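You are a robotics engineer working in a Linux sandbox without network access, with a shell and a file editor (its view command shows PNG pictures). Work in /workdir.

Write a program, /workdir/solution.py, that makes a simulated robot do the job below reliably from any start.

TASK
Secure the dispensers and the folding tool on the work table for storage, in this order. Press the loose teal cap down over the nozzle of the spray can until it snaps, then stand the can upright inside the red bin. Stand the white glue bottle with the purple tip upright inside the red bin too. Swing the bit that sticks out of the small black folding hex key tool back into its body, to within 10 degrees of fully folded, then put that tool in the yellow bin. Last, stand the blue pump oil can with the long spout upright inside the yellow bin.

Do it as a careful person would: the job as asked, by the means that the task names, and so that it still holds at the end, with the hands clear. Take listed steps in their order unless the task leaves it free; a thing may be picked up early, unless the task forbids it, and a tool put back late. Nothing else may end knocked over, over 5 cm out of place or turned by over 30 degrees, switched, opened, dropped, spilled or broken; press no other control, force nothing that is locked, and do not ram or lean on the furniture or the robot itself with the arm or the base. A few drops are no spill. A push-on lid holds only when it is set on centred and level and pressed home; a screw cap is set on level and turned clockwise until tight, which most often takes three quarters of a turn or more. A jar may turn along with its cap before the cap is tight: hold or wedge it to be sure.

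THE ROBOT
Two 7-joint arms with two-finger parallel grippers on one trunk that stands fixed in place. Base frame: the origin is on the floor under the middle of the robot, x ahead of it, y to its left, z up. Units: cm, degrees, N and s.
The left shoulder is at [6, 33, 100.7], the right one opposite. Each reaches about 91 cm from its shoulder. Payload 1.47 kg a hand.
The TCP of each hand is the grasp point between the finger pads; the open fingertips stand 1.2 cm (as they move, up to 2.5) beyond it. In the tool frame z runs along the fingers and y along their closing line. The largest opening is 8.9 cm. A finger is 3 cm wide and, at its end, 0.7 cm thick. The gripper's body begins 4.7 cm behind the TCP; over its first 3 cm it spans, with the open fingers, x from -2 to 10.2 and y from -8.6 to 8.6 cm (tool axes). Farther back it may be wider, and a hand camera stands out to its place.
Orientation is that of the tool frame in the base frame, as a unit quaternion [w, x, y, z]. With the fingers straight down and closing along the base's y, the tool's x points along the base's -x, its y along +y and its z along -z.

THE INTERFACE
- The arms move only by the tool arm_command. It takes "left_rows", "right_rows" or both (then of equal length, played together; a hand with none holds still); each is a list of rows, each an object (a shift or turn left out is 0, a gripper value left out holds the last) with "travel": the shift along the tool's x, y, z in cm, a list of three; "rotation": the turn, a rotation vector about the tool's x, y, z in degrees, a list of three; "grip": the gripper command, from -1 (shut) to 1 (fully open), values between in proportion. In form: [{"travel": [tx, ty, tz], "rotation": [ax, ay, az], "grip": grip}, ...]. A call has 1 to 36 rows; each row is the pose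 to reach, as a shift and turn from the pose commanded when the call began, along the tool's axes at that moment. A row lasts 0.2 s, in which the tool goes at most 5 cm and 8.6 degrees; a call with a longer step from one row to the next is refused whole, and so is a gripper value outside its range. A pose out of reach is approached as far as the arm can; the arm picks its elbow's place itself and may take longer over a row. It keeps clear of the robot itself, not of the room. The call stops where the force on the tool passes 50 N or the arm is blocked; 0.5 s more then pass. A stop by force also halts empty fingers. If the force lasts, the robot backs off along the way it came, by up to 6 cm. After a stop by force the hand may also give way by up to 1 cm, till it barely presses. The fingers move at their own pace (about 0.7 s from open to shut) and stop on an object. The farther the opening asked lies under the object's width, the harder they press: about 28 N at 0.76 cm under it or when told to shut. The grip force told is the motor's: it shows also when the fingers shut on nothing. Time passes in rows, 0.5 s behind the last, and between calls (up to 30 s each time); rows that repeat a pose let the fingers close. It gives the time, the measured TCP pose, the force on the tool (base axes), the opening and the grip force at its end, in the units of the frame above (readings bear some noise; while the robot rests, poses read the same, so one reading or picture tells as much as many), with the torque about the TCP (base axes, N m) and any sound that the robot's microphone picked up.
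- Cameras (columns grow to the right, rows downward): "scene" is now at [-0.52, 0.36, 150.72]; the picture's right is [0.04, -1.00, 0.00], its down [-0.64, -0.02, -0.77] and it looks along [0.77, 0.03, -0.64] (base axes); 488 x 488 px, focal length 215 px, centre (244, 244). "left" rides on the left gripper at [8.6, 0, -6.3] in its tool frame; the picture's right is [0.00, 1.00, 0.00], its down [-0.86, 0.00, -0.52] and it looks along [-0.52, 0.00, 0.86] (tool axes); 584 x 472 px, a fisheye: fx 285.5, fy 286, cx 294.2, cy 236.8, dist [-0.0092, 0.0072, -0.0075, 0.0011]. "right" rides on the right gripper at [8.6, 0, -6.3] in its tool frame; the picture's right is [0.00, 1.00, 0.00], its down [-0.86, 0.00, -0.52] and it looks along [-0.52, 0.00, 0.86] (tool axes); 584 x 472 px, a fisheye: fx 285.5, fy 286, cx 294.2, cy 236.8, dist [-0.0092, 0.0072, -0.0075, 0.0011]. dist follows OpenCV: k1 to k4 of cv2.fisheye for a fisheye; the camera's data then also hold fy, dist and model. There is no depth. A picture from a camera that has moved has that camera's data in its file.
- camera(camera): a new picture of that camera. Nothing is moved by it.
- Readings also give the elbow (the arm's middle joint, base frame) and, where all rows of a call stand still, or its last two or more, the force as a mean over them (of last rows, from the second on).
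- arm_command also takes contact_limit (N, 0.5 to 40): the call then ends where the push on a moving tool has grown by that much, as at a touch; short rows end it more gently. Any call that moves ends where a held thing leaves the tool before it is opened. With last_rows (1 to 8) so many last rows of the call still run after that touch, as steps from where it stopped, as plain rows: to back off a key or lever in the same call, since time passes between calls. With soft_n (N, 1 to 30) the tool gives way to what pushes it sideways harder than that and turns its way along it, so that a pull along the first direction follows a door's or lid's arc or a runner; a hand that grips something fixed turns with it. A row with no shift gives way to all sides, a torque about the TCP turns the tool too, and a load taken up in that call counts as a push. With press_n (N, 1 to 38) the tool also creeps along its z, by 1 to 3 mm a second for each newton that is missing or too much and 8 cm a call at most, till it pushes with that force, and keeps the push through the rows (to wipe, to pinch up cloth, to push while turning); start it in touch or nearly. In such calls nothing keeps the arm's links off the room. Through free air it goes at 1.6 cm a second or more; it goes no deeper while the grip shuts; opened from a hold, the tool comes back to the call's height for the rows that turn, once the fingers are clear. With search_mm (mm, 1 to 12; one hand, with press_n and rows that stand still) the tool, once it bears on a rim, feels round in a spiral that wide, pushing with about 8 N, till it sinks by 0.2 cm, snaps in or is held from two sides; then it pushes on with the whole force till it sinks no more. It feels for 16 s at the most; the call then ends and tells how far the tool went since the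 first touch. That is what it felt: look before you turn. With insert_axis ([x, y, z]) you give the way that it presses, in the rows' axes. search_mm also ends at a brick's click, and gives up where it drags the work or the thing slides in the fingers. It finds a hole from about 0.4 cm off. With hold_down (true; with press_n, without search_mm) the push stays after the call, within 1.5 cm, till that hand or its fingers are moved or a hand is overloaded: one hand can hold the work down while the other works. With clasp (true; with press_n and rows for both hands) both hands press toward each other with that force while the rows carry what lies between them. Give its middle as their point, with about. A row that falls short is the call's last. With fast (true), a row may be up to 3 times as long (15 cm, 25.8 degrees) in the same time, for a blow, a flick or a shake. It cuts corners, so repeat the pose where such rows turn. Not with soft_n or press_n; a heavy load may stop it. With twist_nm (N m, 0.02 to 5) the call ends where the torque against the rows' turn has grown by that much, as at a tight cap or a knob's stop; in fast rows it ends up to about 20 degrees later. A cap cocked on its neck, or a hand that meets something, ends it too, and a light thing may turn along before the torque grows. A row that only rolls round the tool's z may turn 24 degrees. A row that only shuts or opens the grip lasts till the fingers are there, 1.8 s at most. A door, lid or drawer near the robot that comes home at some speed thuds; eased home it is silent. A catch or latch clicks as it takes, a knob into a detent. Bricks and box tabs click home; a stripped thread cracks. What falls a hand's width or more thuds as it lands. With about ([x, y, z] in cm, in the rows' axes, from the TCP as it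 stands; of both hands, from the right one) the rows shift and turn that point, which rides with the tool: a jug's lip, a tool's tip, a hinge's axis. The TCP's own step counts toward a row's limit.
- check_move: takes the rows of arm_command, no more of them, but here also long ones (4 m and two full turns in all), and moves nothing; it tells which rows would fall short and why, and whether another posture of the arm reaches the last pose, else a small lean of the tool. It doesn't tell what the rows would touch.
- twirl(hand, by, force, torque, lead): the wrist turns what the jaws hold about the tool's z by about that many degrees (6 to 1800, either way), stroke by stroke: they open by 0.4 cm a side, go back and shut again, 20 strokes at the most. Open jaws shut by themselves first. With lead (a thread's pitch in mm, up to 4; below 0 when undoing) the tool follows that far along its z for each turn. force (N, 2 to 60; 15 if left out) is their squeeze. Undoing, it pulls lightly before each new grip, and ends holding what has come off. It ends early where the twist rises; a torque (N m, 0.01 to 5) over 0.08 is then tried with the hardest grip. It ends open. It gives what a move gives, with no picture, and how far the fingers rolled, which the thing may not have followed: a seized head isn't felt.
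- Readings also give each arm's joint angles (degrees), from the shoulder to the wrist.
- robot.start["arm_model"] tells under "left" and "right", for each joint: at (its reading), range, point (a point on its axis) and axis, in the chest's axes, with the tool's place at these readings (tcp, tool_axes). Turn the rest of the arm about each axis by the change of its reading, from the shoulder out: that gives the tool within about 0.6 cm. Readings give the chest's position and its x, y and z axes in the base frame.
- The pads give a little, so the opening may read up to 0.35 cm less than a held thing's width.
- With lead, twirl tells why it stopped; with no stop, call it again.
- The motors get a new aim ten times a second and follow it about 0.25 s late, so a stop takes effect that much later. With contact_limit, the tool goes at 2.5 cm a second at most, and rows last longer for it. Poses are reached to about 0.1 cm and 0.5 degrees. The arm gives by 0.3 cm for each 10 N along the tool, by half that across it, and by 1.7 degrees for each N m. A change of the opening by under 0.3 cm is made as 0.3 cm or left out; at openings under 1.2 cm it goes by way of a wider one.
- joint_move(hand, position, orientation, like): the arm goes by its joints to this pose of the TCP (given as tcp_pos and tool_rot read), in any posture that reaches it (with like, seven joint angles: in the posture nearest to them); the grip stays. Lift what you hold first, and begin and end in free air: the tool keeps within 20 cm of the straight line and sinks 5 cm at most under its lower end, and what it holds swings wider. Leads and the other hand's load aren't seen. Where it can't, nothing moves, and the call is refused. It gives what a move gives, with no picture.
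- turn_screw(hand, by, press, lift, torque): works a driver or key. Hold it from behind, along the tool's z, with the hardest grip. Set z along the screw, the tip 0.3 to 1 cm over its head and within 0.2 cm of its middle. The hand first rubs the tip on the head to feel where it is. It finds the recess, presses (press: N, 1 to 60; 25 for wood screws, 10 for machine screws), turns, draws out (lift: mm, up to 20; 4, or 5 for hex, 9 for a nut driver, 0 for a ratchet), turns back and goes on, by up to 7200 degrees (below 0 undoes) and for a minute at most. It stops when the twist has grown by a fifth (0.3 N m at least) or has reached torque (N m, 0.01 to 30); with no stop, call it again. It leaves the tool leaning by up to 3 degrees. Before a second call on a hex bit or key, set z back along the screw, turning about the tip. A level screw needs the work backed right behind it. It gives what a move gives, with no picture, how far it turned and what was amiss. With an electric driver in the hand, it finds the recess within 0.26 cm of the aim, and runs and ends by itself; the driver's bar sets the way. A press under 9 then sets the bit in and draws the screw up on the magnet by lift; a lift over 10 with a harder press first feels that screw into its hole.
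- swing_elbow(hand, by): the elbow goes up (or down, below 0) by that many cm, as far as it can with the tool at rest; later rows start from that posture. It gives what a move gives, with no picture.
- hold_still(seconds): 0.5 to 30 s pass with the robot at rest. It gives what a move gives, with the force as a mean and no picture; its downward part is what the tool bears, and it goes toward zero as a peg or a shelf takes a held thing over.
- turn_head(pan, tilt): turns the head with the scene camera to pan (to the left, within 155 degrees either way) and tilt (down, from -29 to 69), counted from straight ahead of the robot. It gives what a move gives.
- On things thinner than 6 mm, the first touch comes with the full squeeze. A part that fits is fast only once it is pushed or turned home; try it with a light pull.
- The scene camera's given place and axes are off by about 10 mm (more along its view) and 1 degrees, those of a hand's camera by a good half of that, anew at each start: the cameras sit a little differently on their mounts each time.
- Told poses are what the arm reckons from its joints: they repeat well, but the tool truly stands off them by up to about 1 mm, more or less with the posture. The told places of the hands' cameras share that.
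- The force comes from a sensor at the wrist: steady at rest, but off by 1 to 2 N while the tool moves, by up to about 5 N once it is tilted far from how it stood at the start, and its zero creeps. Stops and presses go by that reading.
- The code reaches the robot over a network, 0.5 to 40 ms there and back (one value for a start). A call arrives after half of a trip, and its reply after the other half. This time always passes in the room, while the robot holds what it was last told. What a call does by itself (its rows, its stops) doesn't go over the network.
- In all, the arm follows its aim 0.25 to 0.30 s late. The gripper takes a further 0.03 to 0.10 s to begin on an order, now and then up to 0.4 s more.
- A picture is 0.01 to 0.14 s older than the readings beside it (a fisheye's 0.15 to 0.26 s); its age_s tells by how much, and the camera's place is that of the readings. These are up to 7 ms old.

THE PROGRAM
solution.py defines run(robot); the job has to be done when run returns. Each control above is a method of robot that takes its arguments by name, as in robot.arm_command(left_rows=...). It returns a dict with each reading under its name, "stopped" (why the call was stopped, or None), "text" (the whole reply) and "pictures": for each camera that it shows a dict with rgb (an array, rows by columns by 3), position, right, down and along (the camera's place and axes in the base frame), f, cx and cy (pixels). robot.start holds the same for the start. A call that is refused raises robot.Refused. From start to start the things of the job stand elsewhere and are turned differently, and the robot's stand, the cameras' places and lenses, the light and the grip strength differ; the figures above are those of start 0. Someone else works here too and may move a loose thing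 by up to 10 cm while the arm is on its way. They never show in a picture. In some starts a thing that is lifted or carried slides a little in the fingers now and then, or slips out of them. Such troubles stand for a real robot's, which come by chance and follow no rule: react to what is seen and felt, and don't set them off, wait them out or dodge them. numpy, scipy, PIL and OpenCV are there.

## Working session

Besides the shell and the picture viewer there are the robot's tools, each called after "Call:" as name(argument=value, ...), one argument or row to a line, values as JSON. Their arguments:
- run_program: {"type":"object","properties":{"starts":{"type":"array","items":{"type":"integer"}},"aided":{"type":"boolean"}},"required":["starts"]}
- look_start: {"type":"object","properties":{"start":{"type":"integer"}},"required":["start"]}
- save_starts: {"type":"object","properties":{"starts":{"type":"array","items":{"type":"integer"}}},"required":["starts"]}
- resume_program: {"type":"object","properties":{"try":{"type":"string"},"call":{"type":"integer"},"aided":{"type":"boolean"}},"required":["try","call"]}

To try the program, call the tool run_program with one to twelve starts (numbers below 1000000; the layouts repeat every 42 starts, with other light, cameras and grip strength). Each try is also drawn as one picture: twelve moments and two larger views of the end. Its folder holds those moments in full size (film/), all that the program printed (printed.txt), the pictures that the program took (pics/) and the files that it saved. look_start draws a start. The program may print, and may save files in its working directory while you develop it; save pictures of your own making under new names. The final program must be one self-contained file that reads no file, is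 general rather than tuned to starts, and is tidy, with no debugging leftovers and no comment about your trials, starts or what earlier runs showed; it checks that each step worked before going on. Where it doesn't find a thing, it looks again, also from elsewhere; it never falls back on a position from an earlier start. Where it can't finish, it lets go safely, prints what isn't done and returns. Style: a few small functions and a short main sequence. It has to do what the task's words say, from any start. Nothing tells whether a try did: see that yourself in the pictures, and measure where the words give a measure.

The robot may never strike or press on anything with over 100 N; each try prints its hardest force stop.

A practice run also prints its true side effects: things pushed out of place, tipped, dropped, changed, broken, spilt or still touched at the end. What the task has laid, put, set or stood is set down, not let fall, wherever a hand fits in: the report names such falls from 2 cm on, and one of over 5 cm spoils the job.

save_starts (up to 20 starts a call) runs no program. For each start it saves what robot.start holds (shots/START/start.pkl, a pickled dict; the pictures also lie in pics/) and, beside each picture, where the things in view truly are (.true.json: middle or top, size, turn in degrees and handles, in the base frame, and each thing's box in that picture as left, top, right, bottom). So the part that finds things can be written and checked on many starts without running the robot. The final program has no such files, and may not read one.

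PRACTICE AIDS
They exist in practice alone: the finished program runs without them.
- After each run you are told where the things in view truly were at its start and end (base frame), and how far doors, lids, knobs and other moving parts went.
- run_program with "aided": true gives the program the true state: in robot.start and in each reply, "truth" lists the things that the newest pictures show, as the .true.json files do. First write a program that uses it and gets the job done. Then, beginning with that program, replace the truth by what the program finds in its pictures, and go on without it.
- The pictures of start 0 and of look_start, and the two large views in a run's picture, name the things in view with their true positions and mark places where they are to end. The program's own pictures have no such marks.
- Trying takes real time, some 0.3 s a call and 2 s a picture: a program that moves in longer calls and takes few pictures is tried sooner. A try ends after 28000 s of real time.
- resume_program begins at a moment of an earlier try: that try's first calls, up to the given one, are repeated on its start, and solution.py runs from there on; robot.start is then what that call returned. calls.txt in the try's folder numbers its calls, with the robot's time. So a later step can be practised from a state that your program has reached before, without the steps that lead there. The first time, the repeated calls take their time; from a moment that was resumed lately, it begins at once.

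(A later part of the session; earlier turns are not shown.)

```bash
cd /workdir; cat src/f_plan.py; cat dev/log.py; cat dev/build.sh
```

```text
# ---------------------------------------------------------------- planning

# The room a thing takes, as upright rounded boxes: x, y, half length, half width, radius, top.
WALLS = [(0, 7.4, 11.5, .4, 0, 12.6), (0, -7.4, 11.5, .4, 0, 12.6), (-11.2, 0, .8, 7.4, 0, 12.6),
         (11.5, 0, .4, 7.4, 0, 6.8), (11.5, 6.6, .4, 1, 0, 12.6), (11.5, -6.6, .4, 1, 0, 12.6)]
SOLIDS = {
    'cap': [(0, 0, 0, 0, 3.3, 4.6)],
    'can': [(0, 0, 0, 0, 3.35, 16.2)],
    'capped can': [(0, 0, 0, 0, 3.35, 17.6)],
    'glue': [(0, 0, 0, 0, 3.4, 12.5), (0, 0, 0, 0, 1.5, 17.5)],
    'tool': [(0, 0, 4.1, 2.1, 0, 2.3), (6, 0, 2, 0, .4, 1.5)],
    'oil can': [(0, 0, 0, 0, 3.9, 9), (3, 0, 3, 0, .8, 13.2), (-6, 0, 6, 0, .6, 18.7)],
    'red bin': WALLS + [(-8.3, 0, 0, 4, 1.7, 1.5)],
    'yellow bin': WALLS,
}
# The points of a carried thing that may meet something.
BULK = {
    'cap': lathe((3.3, 0), (3.3, 4.6)),
    'can': lathe((3.35, 0), (2, 0), (3.35, 13), (1, 16.2)),
    'capped can': lathe((3.35, 0), (2, 0), (3.35, 17.6)),
    'glue': np.vstack([lathe((2.2, 0), (1, 0), (2.2, 10), (.2, 17.5)) + [x, 0, 0] for x in (-1.2, 1.2)]),
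    'tool': np.mgrid[-4.1:4.1:9j, -2.05:2.05:5j, 0:2.2:2j].reshape(3, -1).T,
    'oil can': np.vstack([lathe((3.9, 0), (2.5, 0), (3.9, 7)), SPOUT - [0, 0, .4],
                          block((.2, .7, 2.4), (.2, .7, 12)) + [6.5, 0, 0]]),
}
HOVER = 6.5     # a hand comes down straight from so far above a grasp
OVER_BIN = 15.5     # and from so far above a place in a bin
BACK = shift(z=-5)  # it comes to a fallen thing from so far back along its fingers
LOW = 2.8       # a load is carried so far above whatever is under it
ABOVE = 15      # the hand that folds the tool comes down from so far above
NEAR = 15      # a thing so near another may be in the way to it
CLEAR = 27      # so far above the table a hand is over everything

Grasp = namedtuple('Grasp', 'pose width cost')


def grasp_at(x, lowest, heading, tilt, width, cost=0.0):
    """A grasp whose fingertips come down to the height lowest."""
    drop = finger_reach(width) * np.cos(np.radians(tilt)) + 1.5 * np.sin(np.radians(tilt))
    return Grasp(shift(x, 0, lowest + drop) @ pointing(heading, tilt), width, cost + tilt / 200)


def press_at(height, tilt):
    """The shut fingertips on top of something."""
    return Grasp(shift(z=height) @ pointing(0, tilt) @ shift(min(tilt, 1.5), 0, -finger_reach(0)), 0, tilt / 100)


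GRASPS = {
    'cap': [grasp_at(0, .7, 0, tilt, 6.2) for tilt in (0, 15, 30, 45, 60, 75)],
    'can': [grasp_at(0, 10.3, 0, tilt, 6.6) for tilt in (0, 20)],
    'capped can': [grasp_at(0, lowest, 0, tilt, 6.6)
                   for lowest, tilt in ((11.6, 0), (11.9, 15), (12.3, 30), (12.6, 40))],
    'glue': [grasp_at(-1.2, 7.9, 0, 30, 4.2), grasp_at(-.6, 7.5, 0, 45, 4.2), grasp_at(0, 11.2, 0, 0, 3.2, .5),
             grasp_at(-.6, 10.6, 0, 15, 3.4, .4), grasp_at(-.6, 9.9, 0, 30, 3.7, .3)]
    + [grasp_at(0, 12.9, heading, tilt, 3, 1.5) for heading in (0, 60, 120) for tilt in (10, 40)],
    'tool': [grasp_at(-.7, .4, heading, tilt, 4.1, .6 - tilt / 50 * (heading / 90 - 1))
             for heading in (0, 180) for tilt in (0, 10, 20, 30)],
    'oil can': [grasp_at(-1.6, lowest, 0, tilt, .9) for lowest, tilt in ((13, 0), (13, 15), (13.7, 30))]
    + [grasp_at(-1.6, lowest, 180, tilt, .9) for lowest, tilt in ((13, 0), (12.7, 15), (12.4, 30), (12.2, 45))]
    + [grasp_at(.5, 9.55, 180, tilt, 3.9, 1.2) for tilt in (35, 50)],
}
# A tool on its back is held by its tail, as its bit folds in from above.
TAIL_GRASPS = [grasp_at(-2.3, .3, 0, tilt, 4.1) for tilt in (30, 40, 50)]
# Where a fallen thing is gripped to stand it up: frames on its axis, with its width there.
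NECKS = {'capped can': [(shift(z=13), 6.6), (shift(z=15), 6.4), (shift(z=10), 6.6)],
         'glue': [(shift(z=13.9), 3), (shift(z=14.7), 3), (shift(z=8.5), 6.6)],
         'oil can': [(shift(*SPOUT[0]) @ turn(y=-30), .9), (shift(*SPOUT[1]) @ turn(y=-45), .9)]}
PRESSES = [press_at(17.7, tilt) for tilt in (0, 15, 30, 45)]


def options(pairs):
    """A stack of poses and their costs."""
    poses, costs = zip(*pairs)
    return np.array(poses), np.array(costs, float)


def stances(name, pose):
    """Poses as which a thing may be taken: it is round, or it rights itself between the pads."""
    if name in ROUND:
        return options((pose @ turn(z=yaw), 0) for yaw in range(0, 360, 10))
    return options((pose @ turn(z=side + yaw), abs(yaw) / 15)
                   for side in ((0, 180) if name == 'glue' else (0,)) for yaw in range(-24, 25, 8))


def slots(name, pose):
    """Poses for a thing on or in its target; they leave room for the thing that follows."""
    if name == 'cap':
        return stances(name, pose @ shift(z=CAP_SEAT))
    floor = pose @ shift(z=BIN_FLOOR)
    if name == 'tool':
        return options((floor @ shift(x, y, 4.1 * np.sin(np.radians(abs(dip)))) @ turn(z=yaw) @ turn(y=dip),
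                        abs(dip) / 40 - abs(x) / 15)
                       for x in (-4, 4.5, 5.5) for y in (-1.8, -.9, 0, .9, 1.8)
                       for yaw in range(0, 360, 15) for dip in (-10, 0, 10))
    if name == 'oil can':
        pairs = [(shift(x, y) @ turn(z=yaw)) for x in (-5.5, -4.5, -3.5, 3.5, 4.5, 5.5, 6.3)
                 for y in (-1.5, 0, 1.5) for yaw in range(0, 360, 12)]
        return options((floor @ spot, max(0, *abs(place(spot, SPOUT)[-1, :2]) - [11, 6.8]) / 5) for spot in pairs)
    xs = (6.2, 6.8) if name == 'capped can' else (-2.4, -1.7)
    return options((floor @ shift(x, y) @ turn(z=yaw), abs(y) / 20)
                   for x in xs for y in (-2, 0, 2) for yaw in range(0, 360, 15))


def room(points, things, wall):
    """For each row of points, how far it stays from the things and the wall (3 cm at most)."""
    gaps = np.minimum(points[..., 1] - wall, 3)
    for name, pose in things.items():
        near = (points[..., 2] < pose[2, 3] + 22) & (abs(points[..., 0] - pose[0, 3]) < 17) \
            & (abs(points[..., 1] - pose[1, 3]) < 17)
        x, y, z = place(np.linalg.inv(pose), points[near]).T
        for at_x, at_y, length, width, radius, top in SOLIDS[name]:
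            aside = np.hypot(np.maximum(abs(x - at_x) - length, 0), np.maximum(abs(y - at_y) - width, 0))
            gaps[near] = np.minimum(gaps[near], np.maximum(aside - radius, abs(z - top / 2) - top / 2))
    return gaps.min(-1)


def merits_of(bench, hand, poses, skin, things, rises):
    """How well a hand fits at each pose and is at ease so far above it; -inf where it is not."""
    margin, merits = np.full(len(poses), 20.), np.full(len(poses), -np.inf)
    for rise in rises:
        margin[margin > 0] = np.minimum(margin[margin > 0], hand.arm.solve(shift(z=rise) @ poses[margin > 0])[1])
        if not (margin > 0).any():
            return merits
    points = place(poses[margin > 0], skin).astype(np.float32)
    gaps = room(points, things, bench.wall)
    fits = (gaps > .35) & (points[..., 2].min(1) > bench.height - .05)
    beyond = np.maximum(points[..., 0].max(1) - poses[margin > 0, 0, 3] - 6, 0)
    merits[margin > 0] = np.where(fits, 2 * np.sqrt(np.clip(gaps, 0, 2)) - beyond / 25, -np.inf)
    return merits + margin / 25


def rate(bench, hand, choices, grasp, skin, things, hover=HOVER):
    """The poses in which a hand can hold a thing at these choices, and their merits."""
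    poses = choices[0] @ grasp.pose
    merits = merits_of(bench, hand, poses, skin, things, (hover, 0)) - choices[1] - grasp.cost
    return poses[merits > -np.inf], merits[merits > -np.inf]


def best_move(starts, goals):
    """The merit and the two poses of the best move from rated starts to rated goals, or None."""
    a, b = starts[0][:, None], goals[0][None]
    merits = starts[1][:, None] + goals[1] - angle(a, b) / 120 - apart(a, b) / 60
    if merits.size:
        i, j = np.unravel_index(np.argmax(merits), merits.shape)
        return merits[i, j], starts[0][i], goals[0][j]


def leaning(pose):
    """An upright frame at a pose whose x points to where the pose's z leans."""
    return shift(*pose[:3, 3]) @ turn(z=np.degrees(np.arctan2(pose[1, 2], pose[0, 2])))


def neck_grasps(name, pose, neck, width):
    """Grasps of a fallen thing, each as it is taken and as it is held in the end, and their costs.

    Until the thing is half up, its neck may pivot between fingers that close on a level line.
    """
    frame, skin = leaning(pose @ neck) @ turn(y=lean_of(pose @ neck)), hand_points(width + 2)
    kinds = [(roll, 0) for roll in range(-90, 91, 30)] + [(0, lean_of(pose) / 2)]
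    hands, costs = options(
        ([frame @ turn(z=roll) @ pointing(0, tilt) @ turn(z=flip) @ shift(z=past - finger_reach(width))
          for tilt in (first, first - lag)], abs(roll) / 90 + lag / 35 - 2 * past)
        for (roll, lag), first, flip, past in itertools.product(kinds, range(0, 91, 15), (0, 180), (1.2, .5)))
    fine = room(place(hands, skin[skin[:, 2] < -1]), {name: pose}, -200).min(1) > .1
    return np.linalg.inv(pose) @ hands[fine], costs[fine]


def rightings(name, pose, floor):
    """Ways on which a fallen thing comes upright with its foot kept low, and their costs."""
    frame, floor = leaning(pose), max(floor, place(pose, BULK[name][:48])[:, 2].min())
    for slide, side, yaw, rest in itertools.product((-2, 0, 3, 7), (-2, 0, 2), range(-90, 91, 30), (0, 9)):
        rise = turn(y=rest - lean_of(pose))
        goal = frame @ shift(slide, side) @ turn(z=yaw) @ rise @ np.linalg.inv(frame) @ pose
        way = spread(np.array([pose, goal]), 7)
        way[1:, 2, 3] += floor + .5 - place(way[1:], BULK[name])[..., 2].min(1)
        yield way, np.hypot(slide, side) / 15 + abs(yaw) / 150 + rest / 12


def skin_of(name, grasp, opening):
    """The points of a hand and of the thing that it carries."""
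    return np.vstack([hand_points(opening), place(np.linalg.inv(grasp.pose), BULK[name])])


def column(arm, pose, top):
    """Poses from a pose up to the height top, drawn in or out as far as the arm needs."""
    heights = np.linspace(0, top - pose[2, 3], 2 + int(abs(top - pose[2, 3]) / 4))[1:]
    bearing = np.radians(arm.azimuth(pose))
    pulls = sorted(np.arange(-15, 26), key=abs)
    poses = np.array([[shift(-pull * np.cos(bearing), -pull * np.sin(bearing), height) @ pose
                       for pull in pulls] for height in heights])
    margins = arm.solve(poses.reshape(-1, 4, 4))[1].reshape(len(heights), -1)
    needed = np.minimum(np.minimum(heights - HOVER, 6)[:, None], margins.max(1, keepdims=True))
    return [row[np.argmax(fine)] for row, fine in zip(poses, margins >= needed)]


def arc(arm, a, b):
    """Poses from a to b that turn about the upright the way round that the wrist allows."""
    def heading(pose):
        return (yaw_of(pose @ turn(z=90)) + 90 - arm.azimuth(pose) + 180) % 360 - 180 + arm.azimuth(pose)

    swing = heading(b) - heading(a)
    unturned = spread(np.array([a, spun(b, -swing)]), 50)
    return np.array([spun(pose, yaw) for pose, yaw in zip(unturned, np.linspace(0, swing, 50))])


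def spun(pose, yaw):
    """A pose turned about the upright through its own origin."""
    return shift(*pose[:3, 3]) @ turn(z=yaw) @ shift(*-pose[:3, 3]) @ pose


def shortfall(poses, skin, skyline):
    """How much higher each pose would have to be for its skin to stay over a skyline."""
    points = place(poses, skin)
    cells = np.clip((points[..., :2] - GRID[0, 0]).round().astype(int), 0, np.subtract(skyline.shape, 1))
    return (skyline[cells[..., 0], cells[..., 1]] - points[..., 2]).max(1)


def low_way(poses, skin, skyline):
    """Rows along the poses that keep as low as the skyline lets them and come down straight at the end."""
    way, heights = poses.copy(), poses[:, 2, 3] + shortfall(poses, skin, skyline)
    way[:, 2, 3] = 0
    marks = mileage(way)
    heights[[0, -1]] = np.maximum(heights, poses[:, 2, 3])[[0, -1]]
    way[:, 2, 3] = (heights - 2 * np.maximum(abs(marks[:, None] - marks) - 1, 0)).max(1)
    return np.concatenate([path([poses[0], *way]), way[-1:], path([way[-1], poses[-1]])])
# development logging, wrapped round the program's functions
import pickle,time,traceback
np.set_printoptions(precision=2,suppress=True,linewidth=150)
LOG=open('log.txt','w'); TRUTH={}; KEYS={}; REC=[]; NOW=[0]; CALLS=[0]
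def lg(*a):
    print(f'[{CALLS[0]} {NOW[0]:.0f}s]',*a,file=LOG,flush=True)
def tname(t):
    n=t['name']
    if n=='parts bin': return 'yellow bin' if t['centre'][1]>20 else 'red bin'
    return {'lid':'cap','contact cleaner can':'can','glue bottle':'glue','oil can':'oil can','folding hex key tool':'tool'}.get(n)
def tpose(n):
    t=TRUTH.get('can' if n=='capped can' else n)
    if not t: return None
    P=shift(*t['centre'][:2],t['foot_top_z'][0])@turn(z=t['yaw'])
    return P@{'oil can':shift(2.9),'tool':turn(z=90),'red bin':turn(z=-90),'yellow bin':turn(z=-90)}.get(n,np.eye(4))
class Spy:
    def __init__(s,r): s.r=r; s.start=r.start; s.Refused=r.Refused; s.note(r.start,'start')
    def note(s,o,k):
        NOW[0]=o.get('time_s',NOW[0])
        for t in o.get('truth') or []:
            if t['name'].startswith('fold-out'): TRUTH['bit']=t
            if 'now' in t and 'key' in t['name']: KEYS[t['name']]=t['now']
            if 'centre' in t and 'size' in t and tname(t): TRUTH[tname(t)]=t
        st=o.get('stopped'); hd=o['text'].partition('heard:')[2].strip()
        if st and 'changed by as much' not in st or hd: lg('  !!',k,st and st[:60],hd.split('\n')[0])
        for w in ('short','out of reach'):
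            if w in o['text']: lg('  !! text',[l for l in o['text'].split('\n') if w in l][0][:200]); break
    def __getattr__(s,k):
        def f(**kw):
            try: o=getattr(s.r,k)(**kw)
            except s.r.Refused as e: CALLS[0]+=1; lg('  !! refused',k,str(e)[:300]); raise
            CALLS[0]+=1; s.note(o,k); return o
        return f
_View=View.__init__
def _vi(s,picture,mount,opening,load=None):
    _View(s,picture,mount,opening,load); s.args=(picture,np.array(mount),opening,load); s.call=CALLS[0]
View.__init__=_vi
_rem=View.remount
def _rm(s,m): _rem(s,m); s.mount=np.array(m)
View.remount=_rm
_rec=recognise
def recognise(name,views,height,area,taken,expected=None):
    p,q=_rec(name,views,height,area,taken,expected); T=tpose(name); e=''
    if T is not None: e=f"err {(p-T)[:2,3]}"+('' if name in ROUND else f" {(yaw_of(p)-yaw_of(T)+180)%360-180:.1f}")+f" ttilt {TRUTH['can' if name=='capped can' else name]['tilt']}"
    f='' if name in ROUND else f"face {facing(name,p,views):.2f}/{facing(name,p@turn(z=180),views):.2f} yaw {yaw_of(p):.0f} tilt {np.degrees(np.arccos(min(1,p[2,2]))):.0f}"
    if name=='tool': f+=f' bit {bit_sign(views,p):.2f} keys {key_sign(views,p,-1):.2f} tbit {TRUTH.get("bit",{}).get("now")}'
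    lg(f'  see {name} n{len(views)} q {q:.2f} {p[:3,3]}',f,'' if expected is None else f'moved {apart(p,expected):.1f}',e)
    REC.append(dict(name=name,calls=[v.call for v in views],height=height,area=area,taken=taken,expected=expected,true=T,truth=dict(TRUTH),pose=p,q=q))
    for v in views: VIEWS[v.call]=(v.args[0],v.mount,*v.args[2:])
    return p,q
VIEWS={}
def wrap(name,fmt=None):
    f=globals()[name]
    def g(*a,**k):
        t=time.process_time()
        try: r=f(*a,**k)
        except Exception as e:
            lg(name,'raised',repr(e)); raise
        lg(name,fmt(r,*a) if fmt else '',f'({time.process_time()-t:.0f}s)'); return r
    globals()[name]=g
def hs(h): return f"{h.side[0]} {h.pose[:3,3]} w {h.opening} F {h.force} q {np.round(h.reply[h.side+'_joint angles']).astype(int)}"
def gi(n,g): return [k for k,x in enumerate(GRASPS[n]+TAIL_GRASPS) if x.pose is g.pose]
wrap('plan',lambda r,b,n,spots,*a:f"{n} {getattr(spots,'__name__','folding')} "+(f"{r[0].side} grasp {gi(n,r[1])} gap {room(place(r[2],hand_points(r[1].width+2))[None],b.without(n),b.wall)[0]:.1f}" if r else 'NONE'))
wrap('pick',lambda r,b,n,h,*a:hs(h)); wrap('carry',lambda r,b,h,*a:hs(h)); wrap('set_down',lambda r,b,h,*a:f'{r} {hs(h)}')
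wrap('press_cap',lambda r,b:str(b.heard('snap'))); wrap('fold',lambda r,b,*a:f"{r} bit {TRUTH.get('bit',{}).get('now')} keys {list(KEYS.values())} depth {DEPTH}"); wrap('make_room'); wrap('put_home',lambda r,*a:str(r)); wrap('put_aside')
_ch=check_hold
def check_hold(b,h,*k):
    n,g=h.load; T=tpose(n)
    lg('  hold',n,h.side[0],'w',h.opening,'F',h.force,'z',round(h.pose[2,3]-g.pose[2,3]-b.height,2))
    return _ch(b,h,*k)
_wt=way_to
def way_to(b,h,goal):
    rows=_wt(b,h,goal); f=(rows@np.linalg.inv(h.load[1].pose))[:,:3,3]-[b.area[0],0,b.height]
    lg(f"  way {h.load[0]} rows {len(rows)} high {(f[:,2]>6).sum()} top {f[:,2].max():.0f} x {f[0,0]:.0f}/{f[:,0].max():.0f}/{f[-1,0]:.0f} m {h.arm.solve(rows)[1].min():.0f}"); return rows
_lg=let_go
def let_go(b,h,*a,**k):
    lg('  let_go',h.load[0],'w',h.opening,'z',round(height_of(b,h),2),'at',h.pose[:2,3]); return _lg(b,h,*a,**k)
_sv=Bench.survey
def _s(b):
    _sv(b); lg('height',round(b.height,2),'area',np.array(b.area),'free',len(b.free),[h.mount for h in b.hands])
Bench.survey=_s
_run=run
def run(robot):
    t=time.time()
    try: _run(Spy(robot))
    except Exception: traceback.print_exc(file=LOG); LOG.flush(); raise
    finally:
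        lg('real',round(time.time()-t)); pickle.dump((REC,VIEWS),open('rec.pkl','wb'))
_rf=recognise_fallen
MID={'glue':(0,0,8.75),'oil can':(-2.9,0,9.3),'capped can':(0,0,8.1),'cap':(0,0,2.3),'tool':(0,0,1.1)}
def recognise_fallen(name,views,*a):
    p,q=_rf(name,views,*a); t=TRUTH.get('can' if name=='capped can' else name)
    lg(f'  see fallen {name} n{len(views)} q {q:.2f} lean {lean_of(p):.0f}',t and f"ttilt {t['tilt']} err {place(p,[MID[name]])[0]-t['centre']}"); return p,q
wrap('plan_righting',lambda r,b,n,*a:r and f"{n} {r[0].side} w {r[1].width} tilts {(180-lean_of(r[2][[0,3,-1]])).round()} slope {np.degrees(np.arcsin(r[2][0,2,1])):.0f} m {r[0].arm.solve(r[2])[1].min():.0f}")
wrap('drag',lambda r,b,n,h,p,pull:f'{h.side} pull {pull[:2,3]} tilt {180-lean_of(p):.0f}'); wrap('grab',lambda r,b,n,h,*a:hs(h)); wrap('stand_up')
_rf2=recognise_fallen
def recognise_fallen(name,views,height,area):
    REC.append(dict(name=name,fallen=True,calls=[v.call for v in views],height=height,area=area,truth=dict(TRUTH),t=TRUTH.get('can' if name=='capped can' else name),true=None))
    for v in views: VIEWS[v.call]=(v.args[0],v.mount,*v.args[2:])
    return _rf2(name,views,height,area)
DEPTH=[0]
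_sw=sweep
def sweep(p,frame):
    lg(f'  sweep at {frame[:3,3]} pitch {np.degrees(np.arcsin(frame[2,0])):.0f} yaw {np.degrees(np.arctan2(-frame[0,1],frame[1,1])):.0f}'); g=p.glide; DEPTH[0]=None
    def glide(*a,**k):
        r=g(*a,**k)
        if k.get('contact_limit')==4: DEPTH[0]=round(apart(frame@SWEEP[-1],p.pose),2)
        return r
    p.glide=glide
    try: return _sw(p,frame)
    finally: del p.glide
#!/bin/bash
# build.sh dev|final
cd /workdir; cat src/*.py > solution.py
[ "$1" = dev ] && { echo; echo; cat dev/log.py; } >> solution.py
python -m pyflakes solution.py 2>/dev/null; python -m py_compile solution.py && wc -l solution.py
```

```bash
cd /workdir; dev/build.sh dev
```

```text
1727 solution.py
```

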